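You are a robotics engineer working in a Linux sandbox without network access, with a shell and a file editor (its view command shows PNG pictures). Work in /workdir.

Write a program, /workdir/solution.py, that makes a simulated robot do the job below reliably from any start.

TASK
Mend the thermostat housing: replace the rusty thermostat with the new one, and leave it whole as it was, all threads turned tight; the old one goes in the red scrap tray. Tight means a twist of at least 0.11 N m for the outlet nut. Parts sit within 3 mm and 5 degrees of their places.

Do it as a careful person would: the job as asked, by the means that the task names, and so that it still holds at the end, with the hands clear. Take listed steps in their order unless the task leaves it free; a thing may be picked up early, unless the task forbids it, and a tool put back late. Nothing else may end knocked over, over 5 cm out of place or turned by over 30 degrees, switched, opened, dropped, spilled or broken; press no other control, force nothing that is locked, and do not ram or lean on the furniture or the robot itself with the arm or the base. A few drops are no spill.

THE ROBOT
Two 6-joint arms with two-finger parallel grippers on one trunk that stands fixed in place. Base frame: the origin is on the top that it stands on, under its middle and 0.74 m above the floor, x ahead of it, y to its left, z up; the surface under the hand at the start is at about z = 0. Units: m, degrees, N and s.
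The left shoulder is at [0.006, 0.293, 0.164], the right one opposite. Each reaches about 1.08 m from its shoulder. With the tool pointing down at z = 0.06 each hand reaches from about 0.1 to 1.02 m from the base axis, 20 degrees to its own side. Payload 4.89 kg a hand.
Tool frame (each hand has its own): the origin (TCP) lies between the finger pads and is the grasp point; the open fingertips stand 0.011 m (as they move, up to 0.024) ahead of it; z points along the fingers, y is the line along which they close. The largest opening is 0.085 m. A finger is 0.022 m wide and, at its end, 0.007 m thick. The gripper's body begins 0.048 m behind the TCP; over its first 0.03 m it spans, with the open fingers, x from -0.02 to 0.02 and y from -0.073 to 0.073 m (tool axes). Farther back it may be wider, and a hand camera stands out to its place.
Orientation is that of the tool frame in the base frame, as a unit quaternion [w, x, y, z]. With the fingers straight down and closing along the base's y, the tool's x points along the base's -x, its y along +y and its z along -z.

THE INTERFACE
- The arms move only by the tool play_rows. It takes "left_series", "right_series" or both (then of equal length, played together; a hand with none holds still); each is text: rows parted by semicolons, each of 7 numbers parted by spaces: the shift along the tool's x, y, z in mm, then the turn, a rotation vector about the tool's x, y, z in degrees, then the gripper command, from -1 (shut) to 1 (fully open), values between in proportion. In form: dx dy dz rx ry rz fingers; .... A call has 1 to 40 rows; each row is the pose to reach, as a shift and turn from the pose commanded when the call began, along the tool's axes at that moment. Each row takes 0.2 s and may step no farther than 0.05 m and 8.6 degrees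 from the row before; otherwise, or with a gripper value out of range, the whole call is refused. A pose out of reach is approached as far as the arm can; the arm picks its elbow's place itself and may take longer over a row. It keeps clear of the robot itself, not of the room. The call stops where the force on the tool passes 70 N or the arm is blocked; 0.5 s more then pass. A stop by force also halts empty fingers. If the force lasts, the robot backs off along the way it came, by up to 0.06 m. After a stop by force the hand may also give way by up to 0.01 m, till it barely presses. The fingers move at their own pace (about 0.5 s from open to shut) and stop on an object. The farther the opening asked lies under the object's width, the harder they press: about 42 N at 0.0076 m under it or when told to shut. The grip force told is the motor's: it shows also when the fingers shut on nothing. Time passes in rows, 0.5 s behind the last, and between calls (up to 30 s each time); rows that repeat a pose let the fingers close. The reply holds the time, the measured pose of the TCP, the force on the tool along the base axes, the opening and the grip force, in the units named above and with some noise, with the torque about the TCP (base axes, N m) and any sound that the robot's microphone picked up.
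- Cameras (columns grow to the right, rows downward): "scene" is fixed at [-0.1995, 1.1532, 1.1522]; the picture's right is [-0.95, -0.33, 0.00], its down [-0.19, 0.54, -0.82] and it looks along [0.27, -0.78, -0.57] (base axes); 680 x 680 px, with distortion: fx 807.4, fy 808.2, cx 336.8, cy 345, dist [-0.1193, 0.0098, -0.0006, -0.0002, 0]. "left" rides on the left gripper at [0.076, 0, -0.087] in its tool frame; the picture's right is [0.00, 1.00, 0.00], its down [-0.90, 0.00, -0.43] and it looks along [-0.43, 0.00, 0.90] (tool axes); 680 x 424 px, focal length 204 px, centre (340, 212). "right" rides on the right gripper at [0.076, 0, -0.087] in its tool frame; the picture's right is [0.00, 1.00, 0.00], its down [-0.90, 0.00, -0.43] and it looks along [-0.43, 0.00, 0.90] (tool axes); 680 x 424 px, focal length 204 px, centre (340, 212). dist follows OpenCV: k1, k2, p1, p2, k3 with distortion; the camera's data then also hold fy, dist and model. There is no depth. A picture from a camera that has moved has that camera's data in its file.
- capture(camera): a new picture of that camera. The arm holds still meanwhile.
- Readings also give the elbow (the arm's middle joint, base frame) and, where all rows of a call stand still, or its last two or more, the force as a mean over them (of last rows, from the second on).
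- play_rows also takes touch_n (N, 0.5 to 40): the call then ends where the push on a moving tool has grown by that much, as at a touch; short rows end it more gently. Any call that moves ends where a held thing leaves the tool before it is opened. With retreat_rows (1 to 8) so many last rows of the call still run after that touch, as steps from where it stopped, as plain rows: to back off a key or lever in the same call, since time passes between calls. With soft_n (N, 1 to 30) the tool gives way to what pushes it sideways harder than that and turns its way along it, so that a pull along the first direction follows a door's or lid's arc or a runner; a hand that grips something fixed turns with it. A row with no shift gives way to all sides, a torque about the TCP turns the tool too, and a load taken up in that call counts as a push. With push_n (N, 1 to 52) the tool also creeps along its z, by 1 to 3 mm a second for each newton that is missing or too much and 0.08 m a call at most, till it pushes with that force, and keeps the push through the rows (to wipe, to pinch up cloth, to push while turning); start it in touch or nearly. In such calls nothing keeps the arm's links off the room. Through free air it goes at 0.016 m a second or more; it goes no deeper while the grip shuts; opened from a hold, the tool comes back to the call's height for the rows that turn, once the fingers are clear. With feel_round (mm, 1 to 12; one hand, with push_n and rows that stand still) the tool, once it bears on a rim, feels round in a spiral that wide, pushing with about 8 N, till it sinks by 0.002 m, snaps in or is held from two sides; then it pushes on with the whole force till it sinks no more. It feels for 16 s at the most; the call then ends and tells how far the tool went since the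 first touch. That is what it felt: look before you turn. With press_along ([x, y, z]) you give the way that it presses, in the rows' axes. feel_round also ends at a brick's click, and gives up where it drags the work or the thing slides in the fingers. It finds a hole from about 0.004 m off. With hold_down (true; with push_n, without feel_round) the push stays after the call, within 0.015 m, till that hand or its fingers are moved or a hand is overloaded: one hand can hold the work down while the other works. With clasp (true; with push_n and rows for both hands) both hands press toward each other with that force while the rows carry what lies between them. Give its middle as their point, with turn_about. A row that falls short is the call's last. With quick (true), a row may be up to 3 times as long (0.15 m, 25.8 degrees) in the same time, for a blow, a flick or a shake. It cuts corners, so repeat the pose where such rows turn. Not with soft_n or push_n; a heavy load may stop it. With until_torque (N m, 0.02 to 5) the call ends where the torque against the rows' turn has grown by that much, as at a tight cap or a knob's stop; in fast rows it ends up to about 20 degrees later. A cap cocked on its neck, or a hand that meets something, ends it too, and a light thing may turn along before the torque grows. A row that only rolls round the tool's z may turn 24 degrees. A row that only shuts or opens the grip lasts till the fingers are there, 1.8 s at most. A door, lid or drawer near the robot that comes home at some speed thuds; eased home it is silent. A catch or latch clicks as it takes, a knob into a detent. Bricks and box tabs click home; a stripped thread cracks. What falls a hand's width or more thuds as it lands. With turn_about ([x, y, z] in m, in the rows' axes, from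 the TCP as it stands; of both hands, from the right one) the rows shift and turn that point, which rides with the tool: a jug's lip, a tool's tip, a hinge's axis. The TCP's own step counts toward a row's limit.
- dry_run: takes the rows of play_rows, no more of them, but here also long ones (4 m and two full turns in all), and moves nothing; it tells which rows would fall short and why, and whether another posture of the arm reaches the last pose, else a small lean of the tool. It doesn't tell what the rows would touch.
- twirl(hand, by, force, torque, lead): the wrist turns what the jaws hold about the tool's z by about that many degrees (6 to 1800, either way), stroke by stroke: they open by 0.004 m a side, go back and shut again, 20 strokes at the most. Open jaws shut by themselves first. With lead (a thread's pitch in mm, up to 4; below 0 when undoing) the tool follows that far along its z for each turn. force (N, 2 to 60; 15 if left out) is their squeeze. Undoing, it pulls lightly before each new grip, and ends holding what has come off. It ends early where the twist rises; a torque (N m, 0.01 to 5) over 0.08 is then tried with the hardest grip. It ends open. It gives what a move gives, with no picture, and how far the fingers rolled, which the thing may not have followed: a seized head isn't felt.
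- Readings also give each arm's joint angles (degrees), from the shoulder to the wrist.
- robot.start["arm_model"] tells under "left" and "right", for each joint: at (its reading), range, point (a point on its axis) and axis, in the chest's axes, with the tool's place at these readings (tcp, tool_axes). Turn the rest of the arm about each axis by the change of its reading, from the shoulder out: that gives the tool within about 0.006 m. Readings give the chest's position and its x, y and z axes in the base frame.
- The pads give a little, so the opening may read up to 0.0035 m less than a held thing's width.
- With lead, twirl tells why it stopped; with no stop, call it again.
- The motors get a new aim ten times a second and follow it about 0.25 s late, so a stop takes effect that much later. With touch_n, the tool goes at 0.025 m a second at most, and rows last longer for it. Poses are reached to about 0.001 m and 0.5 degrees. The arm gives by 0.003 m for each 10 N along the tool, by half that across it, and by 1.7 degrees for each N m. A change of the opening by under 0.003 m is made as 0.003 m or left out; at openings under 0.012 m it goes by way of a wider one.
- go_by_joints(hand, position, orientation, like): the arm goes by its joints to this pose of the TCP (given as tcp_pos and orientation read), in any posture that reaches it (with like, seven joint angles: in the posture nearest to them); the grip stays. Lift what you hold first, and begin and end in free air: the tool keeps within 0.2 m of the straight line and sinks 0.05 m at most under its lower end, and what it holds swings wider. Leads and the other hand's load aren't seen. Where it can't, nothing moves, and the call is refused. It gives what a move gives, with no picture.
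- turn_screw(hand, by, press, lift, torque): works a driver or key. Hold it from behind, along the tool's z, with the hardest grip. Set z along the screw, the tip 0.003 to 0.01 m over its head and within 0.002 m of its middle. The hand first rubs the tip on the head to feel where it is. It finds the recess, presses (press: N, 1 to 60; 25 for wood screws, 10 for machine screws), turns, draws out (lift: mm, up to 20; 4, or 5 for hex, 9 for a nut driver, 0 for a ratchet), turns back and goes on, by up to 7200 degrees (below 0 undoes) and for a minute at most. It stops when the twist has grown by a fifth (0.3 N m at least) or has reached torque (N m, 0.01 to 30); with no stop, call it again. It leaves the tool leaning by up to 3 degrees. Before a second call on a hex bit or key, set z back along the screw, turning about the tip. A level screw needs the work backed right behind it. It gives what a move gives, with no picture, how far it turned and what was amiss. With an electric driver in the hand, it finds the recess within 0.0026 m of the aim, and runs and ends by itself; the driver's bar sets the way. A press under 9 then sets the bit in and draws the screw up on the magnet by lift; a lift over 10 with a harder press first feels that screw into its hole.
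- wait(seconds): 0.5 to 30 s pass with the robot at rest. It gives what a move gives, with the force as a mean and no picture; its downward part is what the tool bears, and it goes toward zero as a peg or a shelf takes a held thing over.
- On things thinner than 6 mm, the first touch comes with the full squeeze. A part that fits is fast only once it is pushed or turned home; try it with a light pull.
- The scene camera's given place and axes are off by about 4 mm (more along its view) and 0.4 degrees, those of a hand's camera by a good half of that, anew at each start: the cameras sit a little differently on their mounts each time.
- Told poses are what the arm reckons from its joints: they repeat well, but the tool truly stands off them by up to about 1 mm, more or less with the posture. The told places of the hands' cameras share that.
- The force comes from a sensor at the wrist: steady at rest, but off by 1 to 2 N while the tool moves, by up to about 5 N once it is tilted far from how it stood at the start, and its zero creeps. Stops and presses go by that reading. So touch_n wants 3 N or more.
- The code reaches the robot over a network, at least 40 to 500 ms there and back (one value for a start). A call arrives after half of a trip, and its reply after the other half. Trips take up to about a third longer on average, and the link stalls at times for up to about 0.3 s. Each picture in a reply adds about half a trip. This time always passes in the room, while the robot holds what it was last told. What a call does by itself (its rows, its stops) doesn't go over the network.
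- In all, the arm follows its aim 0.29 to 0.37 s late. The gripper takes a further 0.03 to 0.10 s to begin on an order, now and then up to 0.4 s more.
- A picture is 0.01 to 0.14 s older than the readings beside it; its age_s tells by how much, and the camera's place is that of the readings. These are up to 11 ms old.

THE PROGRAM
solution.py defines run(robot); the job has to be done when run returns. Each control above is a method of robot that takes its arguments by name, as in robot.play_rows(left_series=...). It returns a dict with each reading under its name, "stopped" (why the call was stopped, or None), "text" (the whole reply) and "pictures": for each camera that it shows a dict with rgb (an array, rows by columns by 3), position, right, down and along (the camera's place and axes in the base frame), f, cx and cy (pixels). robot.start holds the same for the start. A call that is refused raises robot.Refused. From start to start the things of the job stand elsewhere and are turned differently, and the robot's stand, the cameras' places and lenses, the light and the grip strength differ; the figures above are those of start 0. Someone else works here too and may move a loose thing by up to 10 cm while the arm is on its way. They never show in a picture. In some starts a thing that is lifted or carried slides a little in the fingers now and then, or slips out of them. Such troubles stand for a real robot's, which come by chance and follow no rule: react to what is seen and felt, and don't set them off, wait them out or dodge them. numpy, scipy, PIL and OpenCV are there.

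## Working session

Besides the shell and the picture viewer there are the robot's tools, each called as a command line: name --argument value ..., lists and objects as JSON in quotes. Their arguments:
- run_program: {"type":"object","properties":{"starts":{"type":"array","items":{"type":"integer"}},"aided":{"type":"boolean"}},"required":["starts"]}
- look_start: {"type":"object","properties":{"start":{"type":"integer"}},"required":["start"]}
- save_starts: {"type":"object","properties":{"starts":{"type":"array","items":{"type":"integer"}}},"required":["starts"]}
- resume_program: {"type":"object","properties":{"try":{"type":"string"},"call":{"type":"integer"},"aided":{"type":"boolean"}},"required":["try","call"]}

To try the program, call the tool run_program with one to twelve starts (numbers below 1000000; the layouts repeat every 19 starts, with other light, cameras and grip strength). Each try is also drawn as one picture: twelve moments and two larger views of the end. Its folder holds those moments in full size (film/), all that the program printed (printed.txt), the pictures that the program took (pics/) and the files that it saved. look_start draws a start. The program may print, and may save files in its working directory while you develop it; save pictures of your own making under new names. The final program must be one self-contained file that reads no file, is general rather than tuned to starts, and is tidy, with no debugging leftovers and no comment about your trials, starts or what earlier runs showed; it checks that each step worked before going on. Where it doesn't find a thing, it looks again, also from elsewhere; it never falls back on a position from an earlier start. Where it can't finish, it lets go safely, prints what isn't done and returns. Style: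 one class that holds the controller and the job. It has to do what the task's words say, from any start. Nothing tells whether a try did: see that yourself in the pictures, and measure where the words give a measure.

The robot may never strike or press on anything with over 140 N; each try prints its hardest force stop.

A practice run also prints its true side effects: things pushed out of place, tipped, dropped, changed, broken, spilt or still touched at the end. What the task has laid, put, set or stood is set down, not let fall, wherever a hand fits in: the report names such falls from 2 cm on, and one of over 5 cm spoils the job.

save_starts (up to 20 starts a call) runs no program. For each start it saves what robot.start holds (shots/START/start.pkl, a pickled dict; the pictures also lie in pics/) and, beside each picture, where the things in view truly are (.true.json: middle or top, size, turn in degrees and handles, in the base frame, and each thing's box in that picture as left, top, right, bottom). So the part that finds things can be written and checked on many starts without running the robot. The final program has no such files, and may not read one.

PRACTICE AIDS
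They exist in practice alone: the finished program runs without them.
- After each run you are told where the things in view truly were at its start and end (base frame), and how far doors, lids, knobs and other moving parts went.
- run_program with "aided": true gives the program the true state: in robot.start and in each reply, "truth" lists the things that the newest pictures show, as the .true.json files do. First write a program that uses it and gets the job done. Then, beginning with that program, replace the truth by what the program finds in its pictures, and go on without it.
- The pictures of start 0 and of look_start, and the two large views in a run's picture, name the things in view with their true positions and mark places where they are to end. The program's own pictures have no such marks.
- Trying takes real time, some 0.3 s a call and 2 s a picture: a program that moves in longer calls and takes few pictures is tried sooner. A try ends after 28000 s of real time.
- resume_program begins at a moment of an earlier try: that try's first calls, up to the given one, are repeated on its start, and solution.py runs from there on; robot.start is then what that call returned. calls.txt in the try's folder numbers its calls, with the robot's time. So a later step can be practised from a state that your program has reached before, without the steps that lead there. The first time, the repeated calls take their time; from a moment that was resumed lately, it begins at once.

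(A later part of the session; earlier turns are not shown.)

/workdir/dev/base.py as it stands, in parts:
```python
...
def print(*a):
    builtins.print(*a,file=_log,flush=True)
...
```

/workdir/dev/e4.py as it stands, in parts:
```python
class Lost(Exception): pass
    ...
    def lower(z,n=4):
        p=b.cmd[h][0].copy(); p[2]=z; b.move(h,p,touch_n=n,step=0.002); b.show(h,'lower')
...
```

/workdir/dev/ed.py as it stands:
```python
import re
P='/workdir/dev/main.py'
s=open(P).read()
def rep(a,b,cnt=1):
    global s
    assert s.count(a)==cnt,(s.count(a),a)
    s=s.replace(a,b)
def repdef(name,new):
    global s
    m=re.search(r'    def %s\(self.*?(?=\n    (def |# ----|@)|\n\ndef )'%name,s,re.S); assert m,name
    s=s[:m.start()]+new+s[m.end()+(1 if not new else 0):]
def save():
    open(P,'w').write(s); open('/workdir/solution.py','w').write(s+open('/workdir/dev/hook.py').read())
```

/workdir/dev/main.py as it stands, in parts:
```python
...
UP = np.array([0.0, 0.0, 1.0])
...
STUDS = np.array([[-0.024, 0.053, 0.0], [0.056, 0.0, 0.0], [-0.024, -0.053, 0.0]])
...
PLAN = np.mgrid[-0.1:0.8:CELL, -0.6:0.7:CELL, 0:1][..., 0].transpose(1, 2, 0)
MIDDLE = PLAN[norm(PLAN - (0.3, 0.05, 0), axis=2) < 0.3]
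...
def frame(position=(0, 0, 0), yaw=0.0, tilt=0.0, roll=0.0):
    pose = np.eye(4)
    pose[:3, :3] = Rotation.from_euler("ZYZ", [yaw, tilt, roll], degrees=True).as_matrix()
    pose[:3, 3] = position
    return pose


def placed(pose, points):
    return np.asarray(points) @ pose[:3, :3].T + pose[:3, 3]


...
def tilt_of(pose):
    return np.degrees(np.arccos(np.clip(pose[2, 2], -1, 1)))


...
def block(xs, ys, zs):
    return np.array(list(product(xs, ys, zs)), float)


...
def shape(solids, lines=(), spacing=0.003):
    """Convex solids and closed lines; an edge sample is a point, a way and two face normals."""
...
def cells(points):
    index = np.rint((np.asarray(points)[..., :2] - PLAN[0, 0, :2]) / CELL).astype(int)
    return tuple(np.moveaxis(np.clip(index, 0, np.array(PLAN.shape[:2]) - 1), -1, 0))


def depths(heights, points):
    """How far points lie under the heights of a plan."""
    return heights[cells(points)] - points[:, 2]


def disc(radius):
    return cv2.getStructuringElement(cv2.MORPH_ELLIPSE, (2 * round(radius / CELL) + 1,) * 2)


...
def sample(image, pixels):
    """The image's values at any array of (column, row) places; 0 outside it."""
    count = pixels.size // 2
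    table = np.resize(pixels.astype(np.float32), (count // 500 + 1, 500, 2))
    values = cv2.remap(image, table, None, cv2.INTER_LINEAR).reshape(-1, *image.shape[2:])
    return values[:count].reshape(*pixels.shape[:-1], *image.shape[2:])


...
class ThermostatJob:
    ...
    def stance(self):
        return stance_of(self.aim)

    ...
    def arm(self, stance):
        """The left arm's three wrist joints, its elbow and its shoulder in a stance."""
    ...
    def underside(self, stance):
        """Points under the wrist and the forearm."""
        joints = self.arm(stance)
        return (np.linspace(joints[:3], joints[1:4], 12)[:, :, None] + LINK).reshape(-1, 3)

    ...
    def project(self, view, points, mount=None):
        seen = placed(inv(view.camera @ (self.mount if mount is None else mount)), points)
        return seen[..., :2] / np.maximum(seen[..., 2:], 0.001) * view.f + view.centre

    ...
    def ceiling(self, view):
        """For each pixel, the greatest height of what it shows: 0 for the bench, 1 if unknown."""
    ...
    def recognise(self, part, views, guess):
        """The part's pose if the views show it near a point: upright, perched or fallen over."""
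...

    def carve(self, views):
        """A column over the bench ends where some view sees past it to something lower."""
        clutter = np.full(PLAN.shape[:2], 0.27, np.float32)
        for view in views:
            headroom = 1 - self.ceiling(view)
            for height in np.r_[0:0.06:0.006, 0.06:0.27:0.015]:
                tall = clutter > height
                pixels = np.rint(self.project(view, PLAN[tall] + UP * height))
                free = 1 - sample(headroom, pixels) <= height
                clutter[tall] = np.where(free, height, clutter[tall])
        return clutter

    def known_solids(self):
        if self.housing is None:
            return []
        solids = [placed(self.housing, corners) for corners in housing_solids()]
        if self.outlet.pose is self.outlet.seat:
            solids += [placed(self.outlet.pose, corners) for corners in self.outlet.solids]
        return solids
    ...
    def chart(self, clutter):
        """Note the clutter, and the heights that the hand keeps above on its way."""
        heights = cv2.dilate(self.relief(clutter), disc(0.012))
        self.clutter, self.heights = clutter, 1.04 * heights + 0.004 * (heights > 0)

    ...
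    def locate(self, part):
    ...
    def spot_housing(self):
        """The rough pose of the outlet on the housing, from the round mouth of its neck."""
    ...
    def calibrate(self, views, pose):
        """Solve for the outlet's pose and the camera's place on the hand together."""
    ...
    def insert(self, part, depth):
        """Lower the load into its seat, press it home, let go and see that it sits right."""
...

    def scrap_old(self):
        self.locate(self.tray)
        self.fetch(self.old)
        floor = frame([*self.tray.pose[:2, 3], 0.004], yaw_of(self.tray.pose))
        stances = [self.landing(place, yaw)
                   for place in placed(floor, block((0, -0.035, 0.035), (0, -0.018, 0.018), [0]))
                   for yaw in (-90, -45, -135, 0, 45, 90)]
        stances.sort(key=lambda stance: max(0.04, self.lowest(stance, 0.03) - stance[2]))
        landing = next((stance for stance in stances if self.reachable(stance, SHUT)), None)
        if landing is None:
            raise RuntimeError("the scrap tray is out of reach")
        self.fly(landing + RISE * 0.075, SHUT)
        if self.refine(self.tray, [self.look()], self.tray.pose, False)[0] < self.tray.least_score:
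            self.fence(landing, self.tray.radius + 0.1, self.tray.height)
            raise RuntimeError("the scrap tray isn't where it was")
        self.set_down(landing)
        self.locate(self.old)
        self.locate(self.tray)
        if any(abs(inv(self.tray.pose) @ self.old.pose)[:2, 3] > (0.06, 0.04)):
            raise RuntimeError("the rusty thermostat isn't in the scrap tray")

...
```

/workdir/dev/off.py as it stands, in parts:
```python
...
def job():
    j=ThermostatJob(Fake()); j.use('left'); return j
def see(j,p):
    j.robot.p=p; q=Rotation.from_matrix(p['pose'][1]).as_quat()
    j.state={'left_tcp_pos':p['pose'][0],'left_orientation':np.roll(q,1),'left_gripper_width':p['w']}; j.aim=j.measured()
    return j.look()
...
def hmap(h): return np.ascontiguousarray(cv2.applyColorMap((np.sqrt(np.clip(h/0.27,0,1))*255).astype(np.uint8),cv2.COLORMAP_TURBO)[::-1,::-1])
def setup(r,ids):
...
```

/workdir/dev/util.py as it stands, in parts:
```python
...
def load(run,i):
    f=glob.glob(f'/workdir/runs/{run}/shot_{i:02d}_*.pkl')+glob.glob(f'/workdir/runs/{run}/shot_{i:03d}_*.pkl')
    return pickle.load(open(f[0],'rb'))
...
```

```bash
cd /workdir; grep wait runs/044_start75/calls.txt runs/044_start77/calls.txt; python3 - <<'E'
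import cv2,glob,numpy as np
ims=[]
for f in sorted(glob.glob('runs/044_start77/pics/*_left.png'))[-3:]:
    ims.append(cv2.resize(cv2.imread(f)[112:312,240:440][::-1,::-1],None,fx=2,fy=2,interpolation=cv2.INTER_CUBIC))
cv2.imwrite('v/m.png',np.hstack(ims))
E
n=$(grep wait runs/044_start75/calls.txt | sed -n 2p | cut -d' ' -f1); awk -v n=$n '{d=$2-p; p=$2; if($1>n-50&&$1<n+70) printf "%s:%.1f%s ", $1,d,substr($4,1,1)}' runs/044_start75/calls.txt
```

```text
runs/044_start75/calls.txt:71 208.2 s wait
runs/044_start75/calls.txt:218 612.1 s wait
runs/044_start75/calls.txt:881 1976.4 s wait
runs/044_start77/calls.txt:247 593.6 s wait
runs/044_start77/calls.txt:290 659.4 s wait
runs/044_start77/calls.txt:334 748.3 s wait
runs/044_start77/calls.txt:378 834.2 s wait
runs/044_start77/calls.txt:422 918.7 s wait
169:9.1p 170:9.4p 171:9.0p 172:9.0p 173:9.0p 174:9.0p 175:9.0p 176:1.6p 177:1.6p 178:2.2p 179:2.3p 180:0.4d 181:0.4d 182:0.3d 183:2.8p 184:1.8p 185:5.8p 186:1.6p 187:1.4p 188:0.4d 189:1.6p 190:3.4p 191:0.3c 192:0.6d 193:3.1p 194:0.4c 195:0.5d 196:4.8p 197:0.3c 198:0.6d 199:4.7p 200:0.3c 201:0.9d 202:0.4d 203:3.2p 204:2.0p 205:4.4p 206:1.7p 207:4.0p 208:0.4d 209:0.3d 210:0.4d 211:2.2p 212:5.8p 213:2.8p 214:0.4c 215:0.5d 216:1.4p 217:6.3p 218:1.8w 219:4.2p 220:0.4d 221:0.3d 222:0.4d 223:3.4p 224:5.0p 225:1.6p 226:1.6p 227:0.4d 228:3.0p 229:0.4c 230:0.6d 231:3.1p 232:0.4c 233:0.5d 234:4.8p 235:0.3c 236:0.5d 237:4.8p 238:0.3c 239:0.9d 240:0.3d 241:5.0p 242:2.0p 243:0.3c 244:0.6d 245:0.3d 246:4.9p 247:0.3c 248:0.5d 249:0.4d 250:4.7p 251:0.4c 252:2.7d 253:0.4d 254:6.6p 255:1.3p 256:1.4p 257:4.4p 258:1.6p 259:1.8p 260:0.4d 261:0.4d 262:0.3d 263:3.4p 264:0.4c 265:0.6d 266:1.4p 267:5.0p 268:1.6p 269:1.6p 270:0.3d 271:1.4p 272:3.1p 273:0.3c 274:0.5d 275:3.2p 276:0.3c 277:0.6d 278:4.7p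 279:0.4c 280:0.6d 281:4.8p 282:0.3c 283:0.8d 284:1.4p 285:0.3c 286:0.5d 287:4.8p 
```

View /workdir/v/m.png

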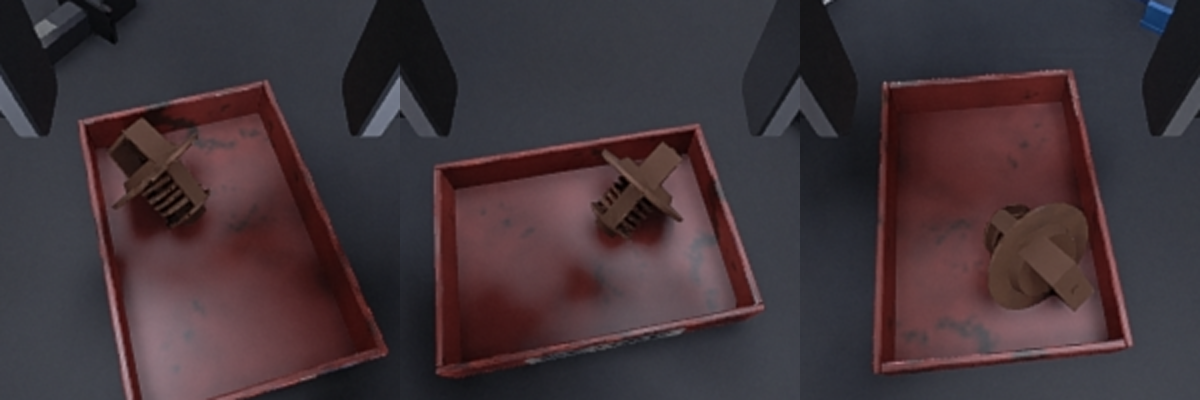

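```bash
cd /workdir/dev && cat > png.py <<'E'
from off import *
p0=load('023_start48',5)
def cam(p):
    c=frame(p['position']); c[:3,:3]=np.column_stack([p[a] for a in ('right','down','along')]); return c
T=frame(p0['pose'][0]); T[:3,:3]=p0['pose'][1]; M=inv(cam(p0))@T
def loadpng(r,i,w=0.085):
    f=f'/workdir/runs/{r}/pics/{i:03d}_left.png'
    p=json.load(open(f[:-3]+'json')); p['rgb']=cv2.imread(f)[...,::-1].copy(); t=cam(p)@M; p['pose']=(t[:3,3],t[:3,:3]); p['w']=w; return p
def numbers(r): return [n for n in sorted(int(os.path.basename(f)[:3]) for f in glob.glob(f'/workdir/runs/{r}/pics/*_left.png')) if n]
def rebuild(r):
    F=numbers(r)
    j=job(); j.first_views=j.views=[see(j,loadpng(r,i)) for i in F[:4]]
    s,pose=j.spot_housing(); s2,pose=j.calibrate([see(j,loadpng(r,i)) for i in F[4:8]],pose)
    j.housing=pose@frame(-UP*0.068); j.outlet.pose=j.outlet.seat=pose; j.gasket.seat=pose.copy(); j.old.seat=j.new.seat=j.housing@frame(UP*0.037,-90)
    for n,st in zip(j.nuts,STUDS): n.pose=n.seat=j.housing@frame(st+UP*0.08)
    return j
def surveyed(j,r,ids):
    j.views=[see(j,loadpng(r,i)) for i in ids]
    j.bench_colour=np.median(np.vstack([sample(v.image,j.project(v,MIDDLE)) for v in j.views]),axis=0)+1
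    j.chart(j.carve(j.views))
E
cat > a.py <<'E'
from png import *
np.set_printoptions(suppress=True,precision=4)
r='044_start75'; N=numbers(r); print([n for n in N if 180<n<290])
j=rebuild(r)
for n in N:
    if 180<n<290: see(j,loadpng(r,n)); print(n,j.stance)
E
python3 a.py
```

```text
[185, 188, 192, 195, 233, 237, 240, 243, 258, 274, 277, 280, 283, 288]
185 [  0.429   -0.1792   0.3499   0.1798 -25.2676]
188 [  0.59     0.0607   0.3593   0.1799 -25.2675]
192 [  0.6893   0.1206   0.3797 -89.9241  -0.0529]
195 [  0.449    0.3202   0.3503   0.145  -25.4907]
233 [  0.4292  -0.18     0.3501  -0.2069 -25.2849]
237 [  0.5897   0.0599   0.3596  -0.1528 -25.3678]
240 [  0.6906   0.1205   0.3792 -89.8819  -0.1295]
243 [  0.4497   0.3197   0.35    -0.1926 -25.3366]
258 [  0.5084  -0.1523   0.1182 -29.8606   0.0147]
274 [  0.4301  -0.1793   0.3499  -0.0728 -25.3248]
277 [  0.5907   0.0601   0.3598  -0.0817 -25.6745]
280 [  0.6907   0.1201   0.3793 -89.9879  -0.2193]
283 [  0.4497   0.3201   0.35     0.1765 -25.5369]
288 [ 0.3476 -0.2163  0.1595 49.7902  0.0863]
```

```bash
cd /workdir/dev && cat > a.py <<'E'
from png import *
np.set_printoptions(suppress=True,precision=4)
r='044_start75'; j=rebuild(r); surveyed(j,r,[233,237,240,243])
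ims=[]
for z in (0.118,0.09,0.066):
    s=np.array([0.5084,-0.1523,z,-30,0]); U=j.underside(s); d=depths(j.heights,U); print(z,d.max(),U[d.argmax()])
print(j.arm(s))
for h in (j.clutter,j.heights):
    im=cv2.resize(hmap(h),None,fx=3,fy=3,interpolation=0)
    for p in U:
        a,b=cells(p); cv2.circle(im,(int(im.shape[1]-3*b-2),int(im.shape[0]-3*a-2)),1,(255,255,255) if p[2]>0.275 else (0,0,0),-1)
    ims.append(im[:520,150:800])
cv2.imwrite('/workdir/v/m.png',np.vstack([np.hstack(ims),np.hstack([loadpng(r,i)['rgb'][::-1,::-1,::-1][:,15:665] for i in (237,240)])]))
E
python3 a.py; cat > ../solution.py <<'E'
def run(robot):
    print(robot.start['text'])
E
```

```text
0.118 -0.06355116531711713 [0.5219 0.0795 0.3484]
0.09 -0.037464293675283755 [0.5225 0.0789 0.3223]
0.066 -0.015021048789082336 [0.5231 0.0784 0.2998]
[[ 0.5084 -0.1523  0.308 ]
 [ 0.4333 -0.0863  0.308 ]
 [ 0.5217  0.0144  0.308 ]
 [ 0.2621  0.2425  0.493 ]
 [ 0.06    0.42    0.164 ]]
```

View /workdir/v/m.png

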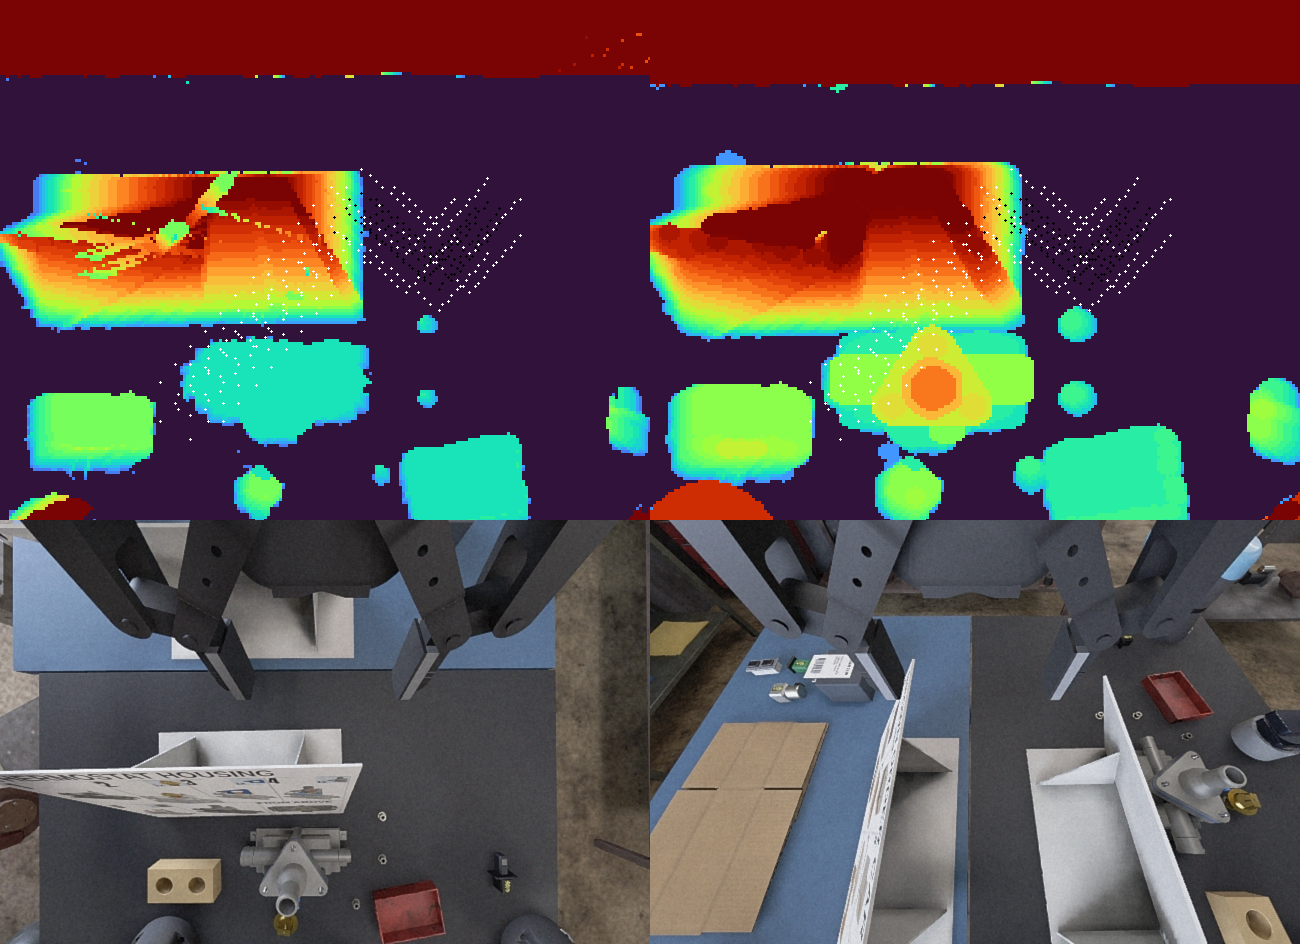

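resume_program --try "044_start75" --call 217

```text
start 75: the program ran to its end; ended at 610 s after 0 calls; force stops 0; side effects: wj stat outlet is still touched; picture: runs/045_start75/film.png
truly, at the start (base frame, m): new thermostat middle [0.145, 0.145, 0.026], turned -100.0 degrees; outlet gasket middle [0.285, 0.12, 0.077], turned -90.0 degrees; water outlet middle [0.296, 0.12, 0.109], turned -90.0 degrees; outlet nut middle [0.336, 0.12, 0.086], turned -90.0 degrees; outlet nut middle [0.256, 0.173, 0.086], turned -90.0 degrees; outlet nut middle [0.256, 0.067, 0.086], turned -90.0 degrees; red scrap tray top [0.154, -0.126, 0.004], turned -80.0 degrees; leaflet middle [0.466, 0.229, 0.133], turned -89.0 degrees
truly, at the end (base frame, m): new thermostat middle [0.145, 0.145, 0.026], turned -100.0 degrees; outlet gasket middle [0.52, -0.159, 0.03], turned -75.0 degrees; water outlet middle [0.53, -0.156, 0.062], turned -75.0 degrees; outlet nut middle [0.364, -0.073, 0.006], turned -90.0 degrees; outlet nut middle [0.165, -0.012, 0.006], turned 0.0 degrees; outlet nut middle [0.266, -0.073, 0.006], turned -120.0 degrees; rusty thermostat middle [0.28, 0.12, 0.063], turned -90.0 degrees; red scrap tray top [0.154, -0.126, 0.004], turned -80.0 degrees; air flow sensor middle [0.24, -0.34, 0.013], turned 1.0 degrees; red scrap tray middle [0.154, -0.126, 0.014], turned -80.0 degrees; leaflet middle [0.465, 0.229, 0.133], turned -89.0 degrees
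time: 610.3
left_tcp_pos: [0.5146, -0.159, 0.0877]
left_orientation: [0.014, 0.256, 0.967, -0.006]
left_ft_force: [0.5, 0.8, -2.3]
left_moment: [-0.11, 0.09, -0.01]
left_gripper_width: 0.0335
left_gripper_force: 37.8
left_joint angles: [41.4, 38.4, 0.0, 77.4, 117.5, 90.1, 11.7]
left_elbow: [0.2531, 0.24, 0.4972]
right_tcp_pos: [-0.4538, -0.75, 0.4466]
right_orientation: [0.003, 1.0, -0.023, -0.001]
right_ft_force: [0.2, 0.9, 0.8]
right_moment: [-0.1, 0.0, -0.03]
right_gripper_width: 0.0853
right_gripper_force: 0.0
right_joint angles: [-160.1, 16.5, 0.0, 56.1, 72.8, 89.8, 22.6]
right_elbow: [-0.0508, -0.4681, 0.572]
left joints allow a turn about the tool's z of: [180.0, -160.0]
the left forearm leant on something, up to 78 N
chest position: [-0.0001, 0.0001, 0.164]
chest axes: [[1.0, 0.0, 0.0], [0.0, 1.0, 0.0], [0.0, 0.0, 1.0]]
head pan, tilt: [-12.9, 60.8]
hardest press of base, trunk or arm so far: 78 N
stops so far: 1
stopped in row 24 (left hand): the arm was blocked (forearm on something outside); the commanded pose is now the measured one
```

```bash
cd /workdir; cp dev/main.py solution.py
```

```text
(no output)
```

```bash
cd /workdir/dev && cat > b.py <<'E'
from png import *
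def carve2(self, views, start=0.06, reach=0.008):
    headrooms = [1 - self.ceiling(view) for view in views]
    layers = np.r_[0:0.06:0.006, 0.06:0.271:0.015]
    clutter, solid = np.zeros(PLAN.shape[:2], np.float32), np.ones(PLAN.shape[:2], bool)
    for height, top in zip(layers, layers[1:]):
        if height > start:
            solid = ndimage.binary_dilation(solid, disc(reach))
        for view, headroom in zip(views, headrooms):
            pixels = np.rint(self.project(view, PLAN[solid] + UP * height))
            solid[solid] = 1 - sample(headroom, pixels) > height
        clutter[solid] = top
    return clutter
if __name__=='__main__':
    rows=[]
    for r,k in (('044_start75',None),('044_start82',-20),('044_start79',-20)):
        j=rebuild(r); N=numbers(r)
        surveyed(j,r,[233,237,240,243] if k is None else N[25:29])
        t=time.time(); c=carve2(j,j.views); print(time.time()-t, j.stance)
        rows.append(np.vstack([hmap(j.clutter),hmap(c),hmap(c-j.clutter)]))
    cv2.imwrite('/workdir/v/m.png',cv2.resize(np.hstack(rows),None,fx=1.4,fy=1.4,interpolation=0))
E
python3 b.py
```

```text
0.2522714138031006 [  0.4497   0.3197   0.35    -0.1926 -25.3366]
0.2763824462890625 [  0.4496   0.3197   0.3499   0.1166 -25.3821]
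0.2874288558959961 [  0.4301  -0.1799   0.3502   0.0365 -25.3707]
```

View /workdir/v/m.png

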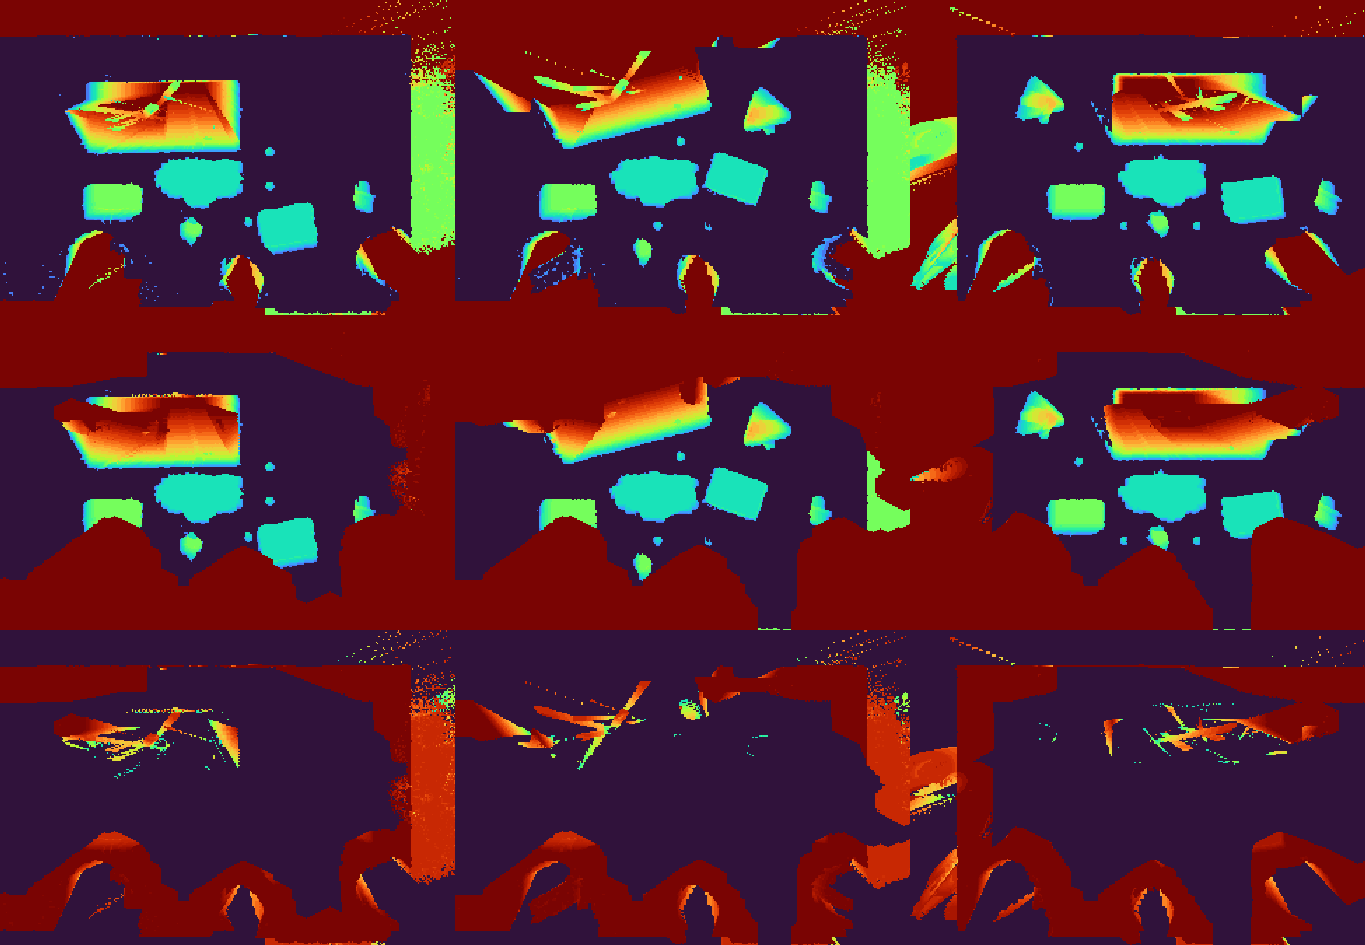

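```bash
cd /workdir/dev && cat > b.py <<'E'
from png import *
def carve2(self, views):
    headrooms = [1 - self.ceiling(view) for view in views]
    layers = np.r_[0:0.06:0.006, 0.06:0.271:0.015]
    clutter, solid = np.zeros(PLAN.shape[:2], np.float32), np.ones(PLAN.shape[:2], bool)
    for height, top in zip(layers, layers[1:]):
        if height > 0.06:
            solid = ndimage.binary_dilation(solid, disc(0.008), mask=(clutter > 0) & (PLAN[..., 0] > 0.3))
        for view, headroom in zip(views, headrooms):
            pixels = np.rint(self.project(view, PLAN[solid] + UP * height))
            solid[solid] = 1 - sample(headroom, pixels) > height
        clutter[solid] = top
    return clutter
if __name__=='__main__':
    rows=[]
    for r in sorted(os.listdir('/workdir/runs')):
        if r[:3] not in ('022','023','024'): continue
        j=setup(r,[8,9,10,11]); old=j.clutter; ho=j.heights
        L=[t for i in (8,9,10,11) for t in load(r,i)['truth'] if t['name']=='leaflet' and t['centre'][0]<0.7][0]
        if not rows: print(L)
        c=carve2(j,j.views); j.chart(c)
        P=frame([*L['centre'][:2],0],L['yaw']+90); w=L['size'][0]/2
        edge=placed(P,block([0.02],np.linspace(-w,w,60),[0.266]))
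        print(r,'old %.3f new %.3f'%(depths(ho,edge).min(),depths(j.heights,edge).min()), depths(j.heights,edge).argmin())
        im=hmap(c)
        for p in edge[[0,-1]]:
            a,b=cells(p); cv2.circle(im,(int(im.shape[1]-b-1),int(im.shape[0]-a-1)),1,(255,255,255),-1)
        rows.append(im)
    rows.append(rows[0]*0)
    cv2.imwrite('/workdir/v/m.png',np.vstack([np.hstack(rows[i:i+4]) for i in range(0,20,4)]))
E
python3 b.py
```

```text
{'name': 'leaflet', 'centre': [0.613, -0.059, 0.133], 'size': [0.42, 0.193, 0.265], 'yaw': -90.0, 'tilt': 0, 'foot_top_z': [0.0, 0.265]}
022_start38 old -0.012 new 0.019 0
022_start41 old -0.137 new -0.012 2
023_start39 old -0.137 new -0.012 0
023_start40 old -0.106 new -0.012 59
023_start42 old -0.012 new -0.012 0
023_start43 old -0.012 new -0.012 59
023_start44 old -0.028 new -0.012 24
023_start45 old -0.137 new -0.012 51
023_start46 old -0.012 new -0.012 0
023_start47 old -0.122 new -0.012 47
023_start48 old -0.012 new -0.012 59
024_start49 old -0.012 new 0.019 0
024_start50 old -0.122 new 0.003 5
024_start51 old -0.012 new -0.012 0
024_start52 old -0.028 new 0.003 16
024_start53 old -0.122 new -0.012 0
024_start54 old -0.153 new 0.003 0
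024_start55 old -0.184 new 0.003 59
024_start56 old -0.168 new -0.044 19
```

View /workdir/v/m.png

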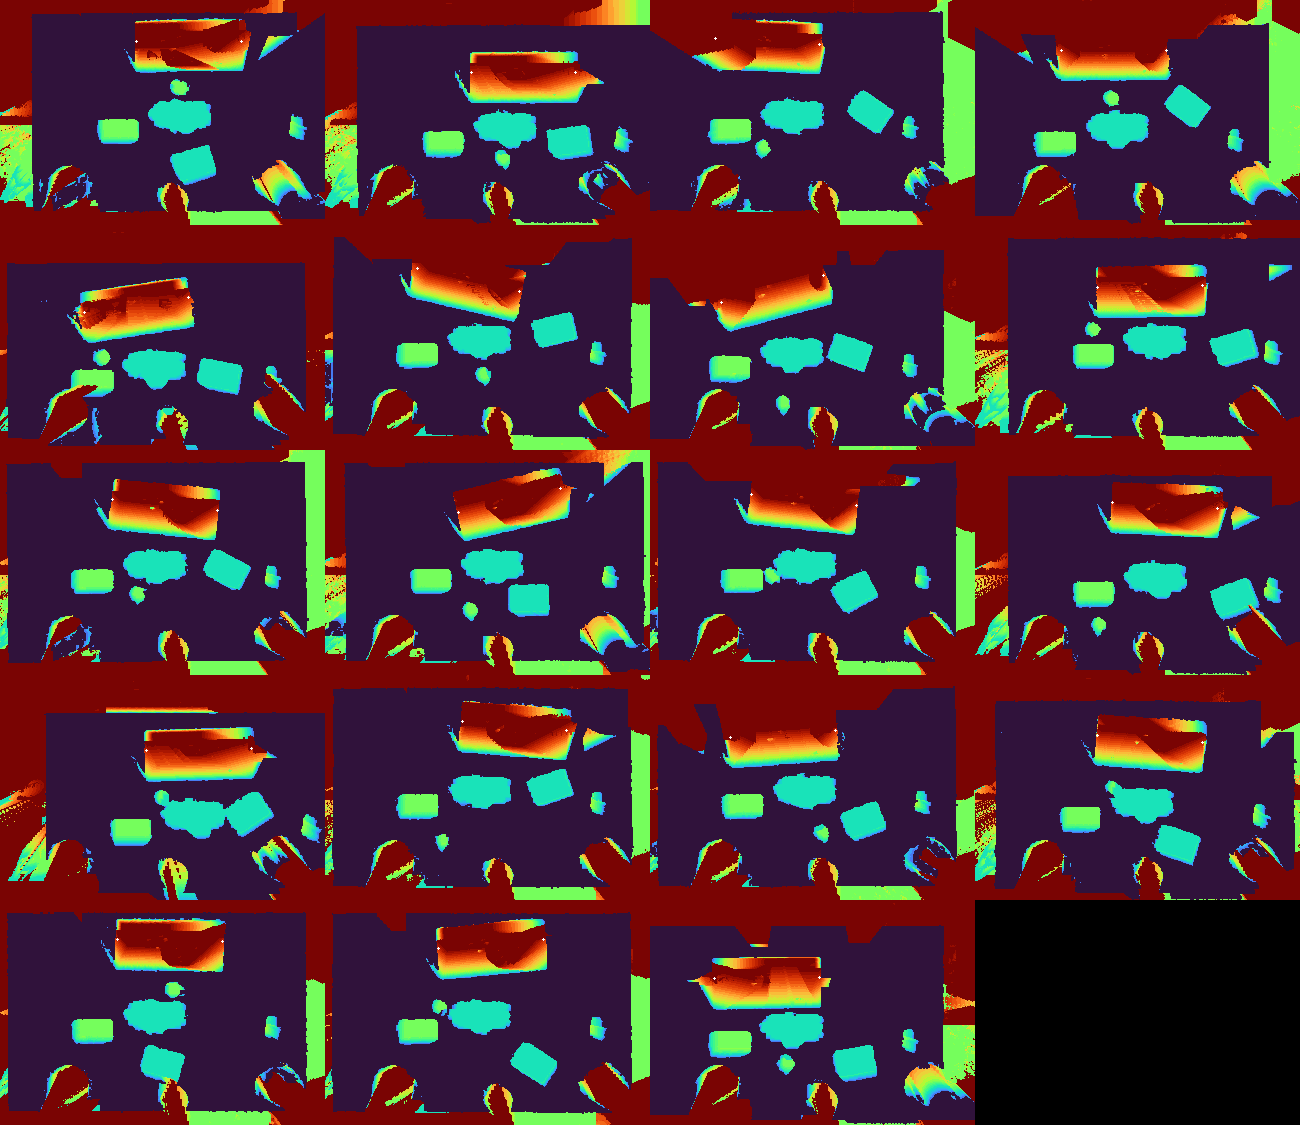

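```bash
cd /workdir/dev && cat > a.py <<'E'
from b import *
for r in sorted(os.listdir('/workdir/runs')):
    if r[:3] not in ('022','023','024') and r!='027_start56': continue
    j=setup(r,[8,9,10,11])
    L=[t for i in (8,9,10,11) for t in load(r,i)['truth'] if t['name']=='leaflet' and t['centre'][0]<0.7][0]
    j.chart(carve2(j,j.views)); h=j.heights
    H=j.housing; j.housing=None; j.chart(carve2(j,j.views))
    P=frame([*L['centre'][:2],0],L['yaw']+90)
    print(r,[[round(float(depths(m,placed(P,block([x],np.linspace(-0.21,0.21,60),[0.265]))).min()),3) for x in (0.03,0.04,0.05,0.06)] for m in (h,j.heights)])
E
python3 a.py
```

```text
022_start38 [[0.02, 0.02, 0.02, 0.02], [0.02, 0.02, 0.02, 0.02]]
022_start41 [[0.004, 0.02, 0.02, 0.02], [0.004, 0.02, 0.02, 0.02]]
023_start39 [[0.004, 0.02, 0.02, 0.02], [0.004, 0.02, 0.02, 0.02]]
023_start40 [[0.02, 0.02, 0.02, 0.02], [0.02, 0.02, 0.02, 0.02]]
023_start42 [[0.004, 0.004, 0.02, 0.02], [0.004, 0.02, 0.02, 0.02]]
023_start43 [[0.004, 0.02, 0.02, 0.02], [0.004, 0.02, 0.02, 0.02]]
023_start44 [[0.02, 0.02, 0.02, 0.02], [0.02, 0.02, 0.02, 0.02]]
023_start45 [[0.004, 0.02, 0.02, 0.02], [0.004, 0.02, 0.02, 0.02]]
023_start46 [[0.004, 0.02, 0.02, 0.02], [0.004, 0.02, 0.02, 0.02]]
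023_start47 [[0.004, 0.02, 0.02, 0.02], [0.004, 0.02, 0.02, 0.02]]
023_start48 [[0.02, 0.02, 0.02, 0.02], [0.02, 0.02, 0.02, 0.02]]
024_start49 [[0.02, 0.02, 0.02, 0.02], [0.02, 0.02, 0.02, 0.02]]
024_start50 [[0.02, 0.02, 0.02, 0.02], [0.02, 0.02, 0.02, 0.02]]
024_start51 [[0.004, 0.02, 0.02, 0.02], [0.004, 0.02, 0.02, 0.02]]
024_start52 [[0.02, 0.02, 0.02, 0.02], [0.02, 0.02, 0.02, 0.02]]
024_start53 [[0.004, 0.02, 0.02, 0.02], [0.004, 0.02, 0.02, 0.02]]
024_start54 [[0.02, 0.02, 0.02, 0.02], [0.02, 0.02, 0.02, 0.02]]
024_start55 [[0.02, 0.02, 0.02, 0.02], [0.02, 0.02, 0.02, 0.02]]
024_start56 [[-0.027, -0.011, 0.004, 0.02], [0.004, 0.02, 0.02, 0.02]]
027_start56 [[-0.027, -0.011, 0.004, 0.02], [0.004, 0.02, 0.02, 0.02]]
```

```bash
cd /workdir/dev && cat > e.py <<'E'
import sys; sys.path.insert(0,'/workdir/dev')
from ed import *
repdef('carve','''    def carve(self, views):
        """Build up, layer by layer from the bench, what no view sees past to something lower.

        Away from the robot, a tall thing may overhang within its footprint, like a leaning board.
        """
        headrooms = [1 - self.ceiling(view) for view in views]
        layers = np.r_[0:0.06:0.006, 0.06:0.271:0.015]
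        clutter, solid = np.zeros(PLAN.shape[:2], np.float32), np.ones(PLAN.shape[:2], bool)
        for height, top in zip(layers, layers[1:]):
            if height > 0.06:
                footprints = (clutter > 0) & (PLAN[..., 0] > 0.3)
                solid = ndimage.binary_dilation(solid, disc(0.008), mask=footprints)
            for view, headroom in zip(views, headrooms):
                pixels = np.rint(self.project(view, PLAN[solid] + UP * height))
                solid[solid] = 1 - sample(headroom, pixels) > height
            clutter[solid] = top
        return clutter
''')
rep("""    def scrap_old(self):
        self.locate(self.tray)
""",'''    def scrapped(self):
        """Whether the rusty thermostat is seen to be down in the scrap tray."""
        self.locate(self.old)
        self.locate(self.tray)
        middle = placed(inv(self.tray.pose) @ self.old.pose, UP * self.old.height / 2)
        return all(abs(middle) < (0.057, 0.037, 0.037))

    def scrap_old(self):
        if self.old.hold is not None and self.scrapped():
            return
        self.locate(self.tray)
''')
rep("""        self.locate(self.old)
        self.locate(self.tray)
        if any(abs(inv(self.tray.pose) @ self.old.pose)[:2, 3] > (0.06, 0.04)):
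""","""        if not self.scrapped():
""")
save()
E
python3 e.py; awk 'length>100' main.py; cat > a.py <<'E'
from png import *
np.set_printoptions(suppress=True,precision=4)
r='044_start77'; j=rebuild(r); N=numbers(r); j.outlet.pose=j.outlet.seat.copy()
S=[]
for n in N[-44:]:
    see(j,loadpng(r,n)); S.append((n,j.stance))
print(' | '.join('%d %.3f %.3f %.2f'%(n,*s[:3]) for n,s in S[:24]))
for k in (40,30,10):
    ids=N[-k:][:10]; surveyed(j,r,ids[:4])
    V=[see(j,loadpng(r,i)) for i in ids[4:7]]; j.tray.pose=j.recognise(j.tray,V,j.stance[:3]*[1,1,0])
    V=[see(j,loadpng(r,i)) for i in ids[7:]]; g=j.stance[:3]*[1,1,0]
    for f in (j.recognise,j.hunt):
        p=f(j.old,V,g)
        print(k,f.__name__,None if p is None else (placed(p,UP*0.025),round(tilt_of(p)),placed(inv(j.tray.pose)@p,UP*0.025)))
E
python3 a.py
```

```text
264 0.352 -0.176 0.12 | 268 0.330 0.121 0.14 | 272 0.330 0.120 0.14 | 276 0.331 0.120 0.14 | 294 0.430 -0.180 0.35 | 297 0.590 0.060 0.36 | 300 0.690 0.120 0.38 | 303 0.449 0.320 0.35 | 309 0.352 -0.182 0.12 | 313 0.351 -0.181 0.12 | 317 0.352 -0.182 0.12 | 321 0.351 -0.181 0.11 | 325 0.351 -0.181 0.11 | 329 0.351 -0.182 0.11 | 340 0.430 -0.181 0.35 | 343 0.591 0.060 0.36 | 346 0.689 0.120 0.38 | 349 0.450 0.320 0.35 | 355 0.352 -0.182 0.12 | 359 0.351 -0.182 0.12 | 363 0.351 -0.181 0.12 | 367 0.350 -0.191 0.11 | 371 0.350 -0.192 0.11 | 375 0.350 -0.192 0.11
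40 recognise (array([ 0.3485, -0.2138,  0.0235]), 64, array([-0.0283, -0.0158,  0.0234]))
40 hunt (array([ 0.3487, -0.2135,  0.025 ]), 62, array([-0.028 , -0.0158,  0.0248]))
30 recognise (array([ 0.3487, -0.2133,  0.0227]), 64, array([-0.0279, -0.0157,  0.0225]))
30 hunt (array([ 0.3488, -0.2136,  0.025 ]), 63, array([-0.0281, -0.0159,  0.0249]))
10 recognise (array([ 0.3487, -0.2142,  0.0232]), 65, array([-0.027 , -0.0162,  0.0232]))
10 hunt (array([ 0.3485, -0.2144,  0.0254]), 62, array([-0.0272, -0.0161,  0.0254]))
```

```bash
cd /workdir/dev && (ls ../runs | grep -E '^02[234]' | xargs -P 2 -n 10 timeout 560 python3 t11.py) 2>&1 | tail -40
```

```text
023_start48 6
024_start49 372 new thermostat [-0.177  0.227  0.   ] t 0.7 [  1. -15.] pen 0.06 w 0.012 rel -15  0.8s
024_start49 915 right nut [-0.093 -0.104  0.008] t 93.5 [123.  15.] pen 0.06 w 0.017 rel -55  0.8s
024_start49 8
024_start50 6
024_start51 6
024_start52 1
024_start53 7
024_start54 6
024_start55 8
024_start56 6
022_start38 378 new thermostat [0.117 0.003 0.   ] t 0.4 [-93.  15.] pen 0.06 w 0.012 rel 15  0.8s
022_start38 6
022_start41 736 left nut [-0.131  0.065  0.008] t 96.6 [123.  15.] pen 0.06 w 0.017 rel -55  0.9s
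022_start41 9
023_start39 6
023_start40 7
023_start42 378 new thermostat [0.042 0.211 0.   ] t 0.3 [ 27. -15.] pen 0.06 w 0.012 rel -15  0.9s
023_start42 7
023_start43 6
023_start44 8
023_start45 6
023_start46 545 far nut [0.126 0.14  0.008] t 92.9 [ 0. 15.] pen 0.46 w 0.020 rel 15  0.7s
023_start46 607 far nut [0.089 0.223 0.009] t 100.1 [-90.  15.] pen 0.06 w 0.017 rel -55  0.6s
023_start46 660 far nut [ 0.086  0.279 -0.   ] t 0.0 [-12.  15.] pen 0.06 w 0.013 rel 15  0.5s
023_start46 9
023_start47 6
```

```bash
cd /workdir && cp dev/main.py dev/main_v10.py && cp dev/main.py solution.py && python -c "import ast;ast.parse(open('solution.py').read())" && diff dev/main_v9.py dev/main.py; wc -l solution.py
```

```text
643,651c643,657
<         """A column over the bench ends where some view sees past it to something lower."""
<         clutter = np.full(PLAN.shape[:2], 0.27, np.float32)
<         for view in views:
<             headroom = 1 - self.ceiling(view)
<             for height in np.r_[0:0.06:0.006, 0.06:0.27:0.015]:
<                 tall = clutter > height
<                 pixels = np.rint(self.project(view, PLAN[tall] + UP * height))
<                 free = 1 - sample(headroom, pixels) <= height
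<                 clutter[tall] = np.where(free, height, clutter[tall])
---
>         """Build up, layer by layer from the bench, what no view sees past to something lower.
> 
>         Away from the robot, a tall thing may overhang within its footprint, like a leaning board.
>         """
>         headrooms = [1 - self.ceiling(view) for view in views]
>         layers = np.r_[0:0.06:0.006, 0.06:0.271:0.015]
>         clutter, solid = np.zeros(PLAN.shape[:2], np.float32), np.ones(PLAN.shape[:2], bool)
>         for height, top in zip(layers, layers[1:]):
>             if height > 0.06:
>                 footprints = (clutter > 0) & (PLAN[..., 0] > 0.3)
>                 solid = ndimage.binary_dilation(solid, disc(0.008), mask=footprints)
>             for view, headroom in zip(views, headrooms):
>                 pixels = np.rint(self.project(view, PLAN[solid] + UP * height))
>                 solid[solid] = 1 - sample(headroom, pixels) > height
>             clutter[solid] = top
1156a1163,1169
>     def scrapped(self):
>         """Whether the rusty thermostat is seen to be down in the scrap tray."""
>         self.locate(self.old)
>         self.locate(self.tray)
>         middle = placed(inv(self.tray.pose) @ self.old.pose, UP * self.old.height / 2)
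>         return all(abs(middle) < (0.057, 0.037, 0.037))
> 
1157a1171,1172
>         if self.old.hold is not None and self.scrapped():
>             return
1173,1175c1188
<         self.locate(self.old)
<         self.locate(self.tray)
<         if any(abs(inv(self.tray.pose) @ self.old.pose)[:2, 3] > (0.06, 0.04)):
---
>         if not self.scrapped():
1283 solution.py
```

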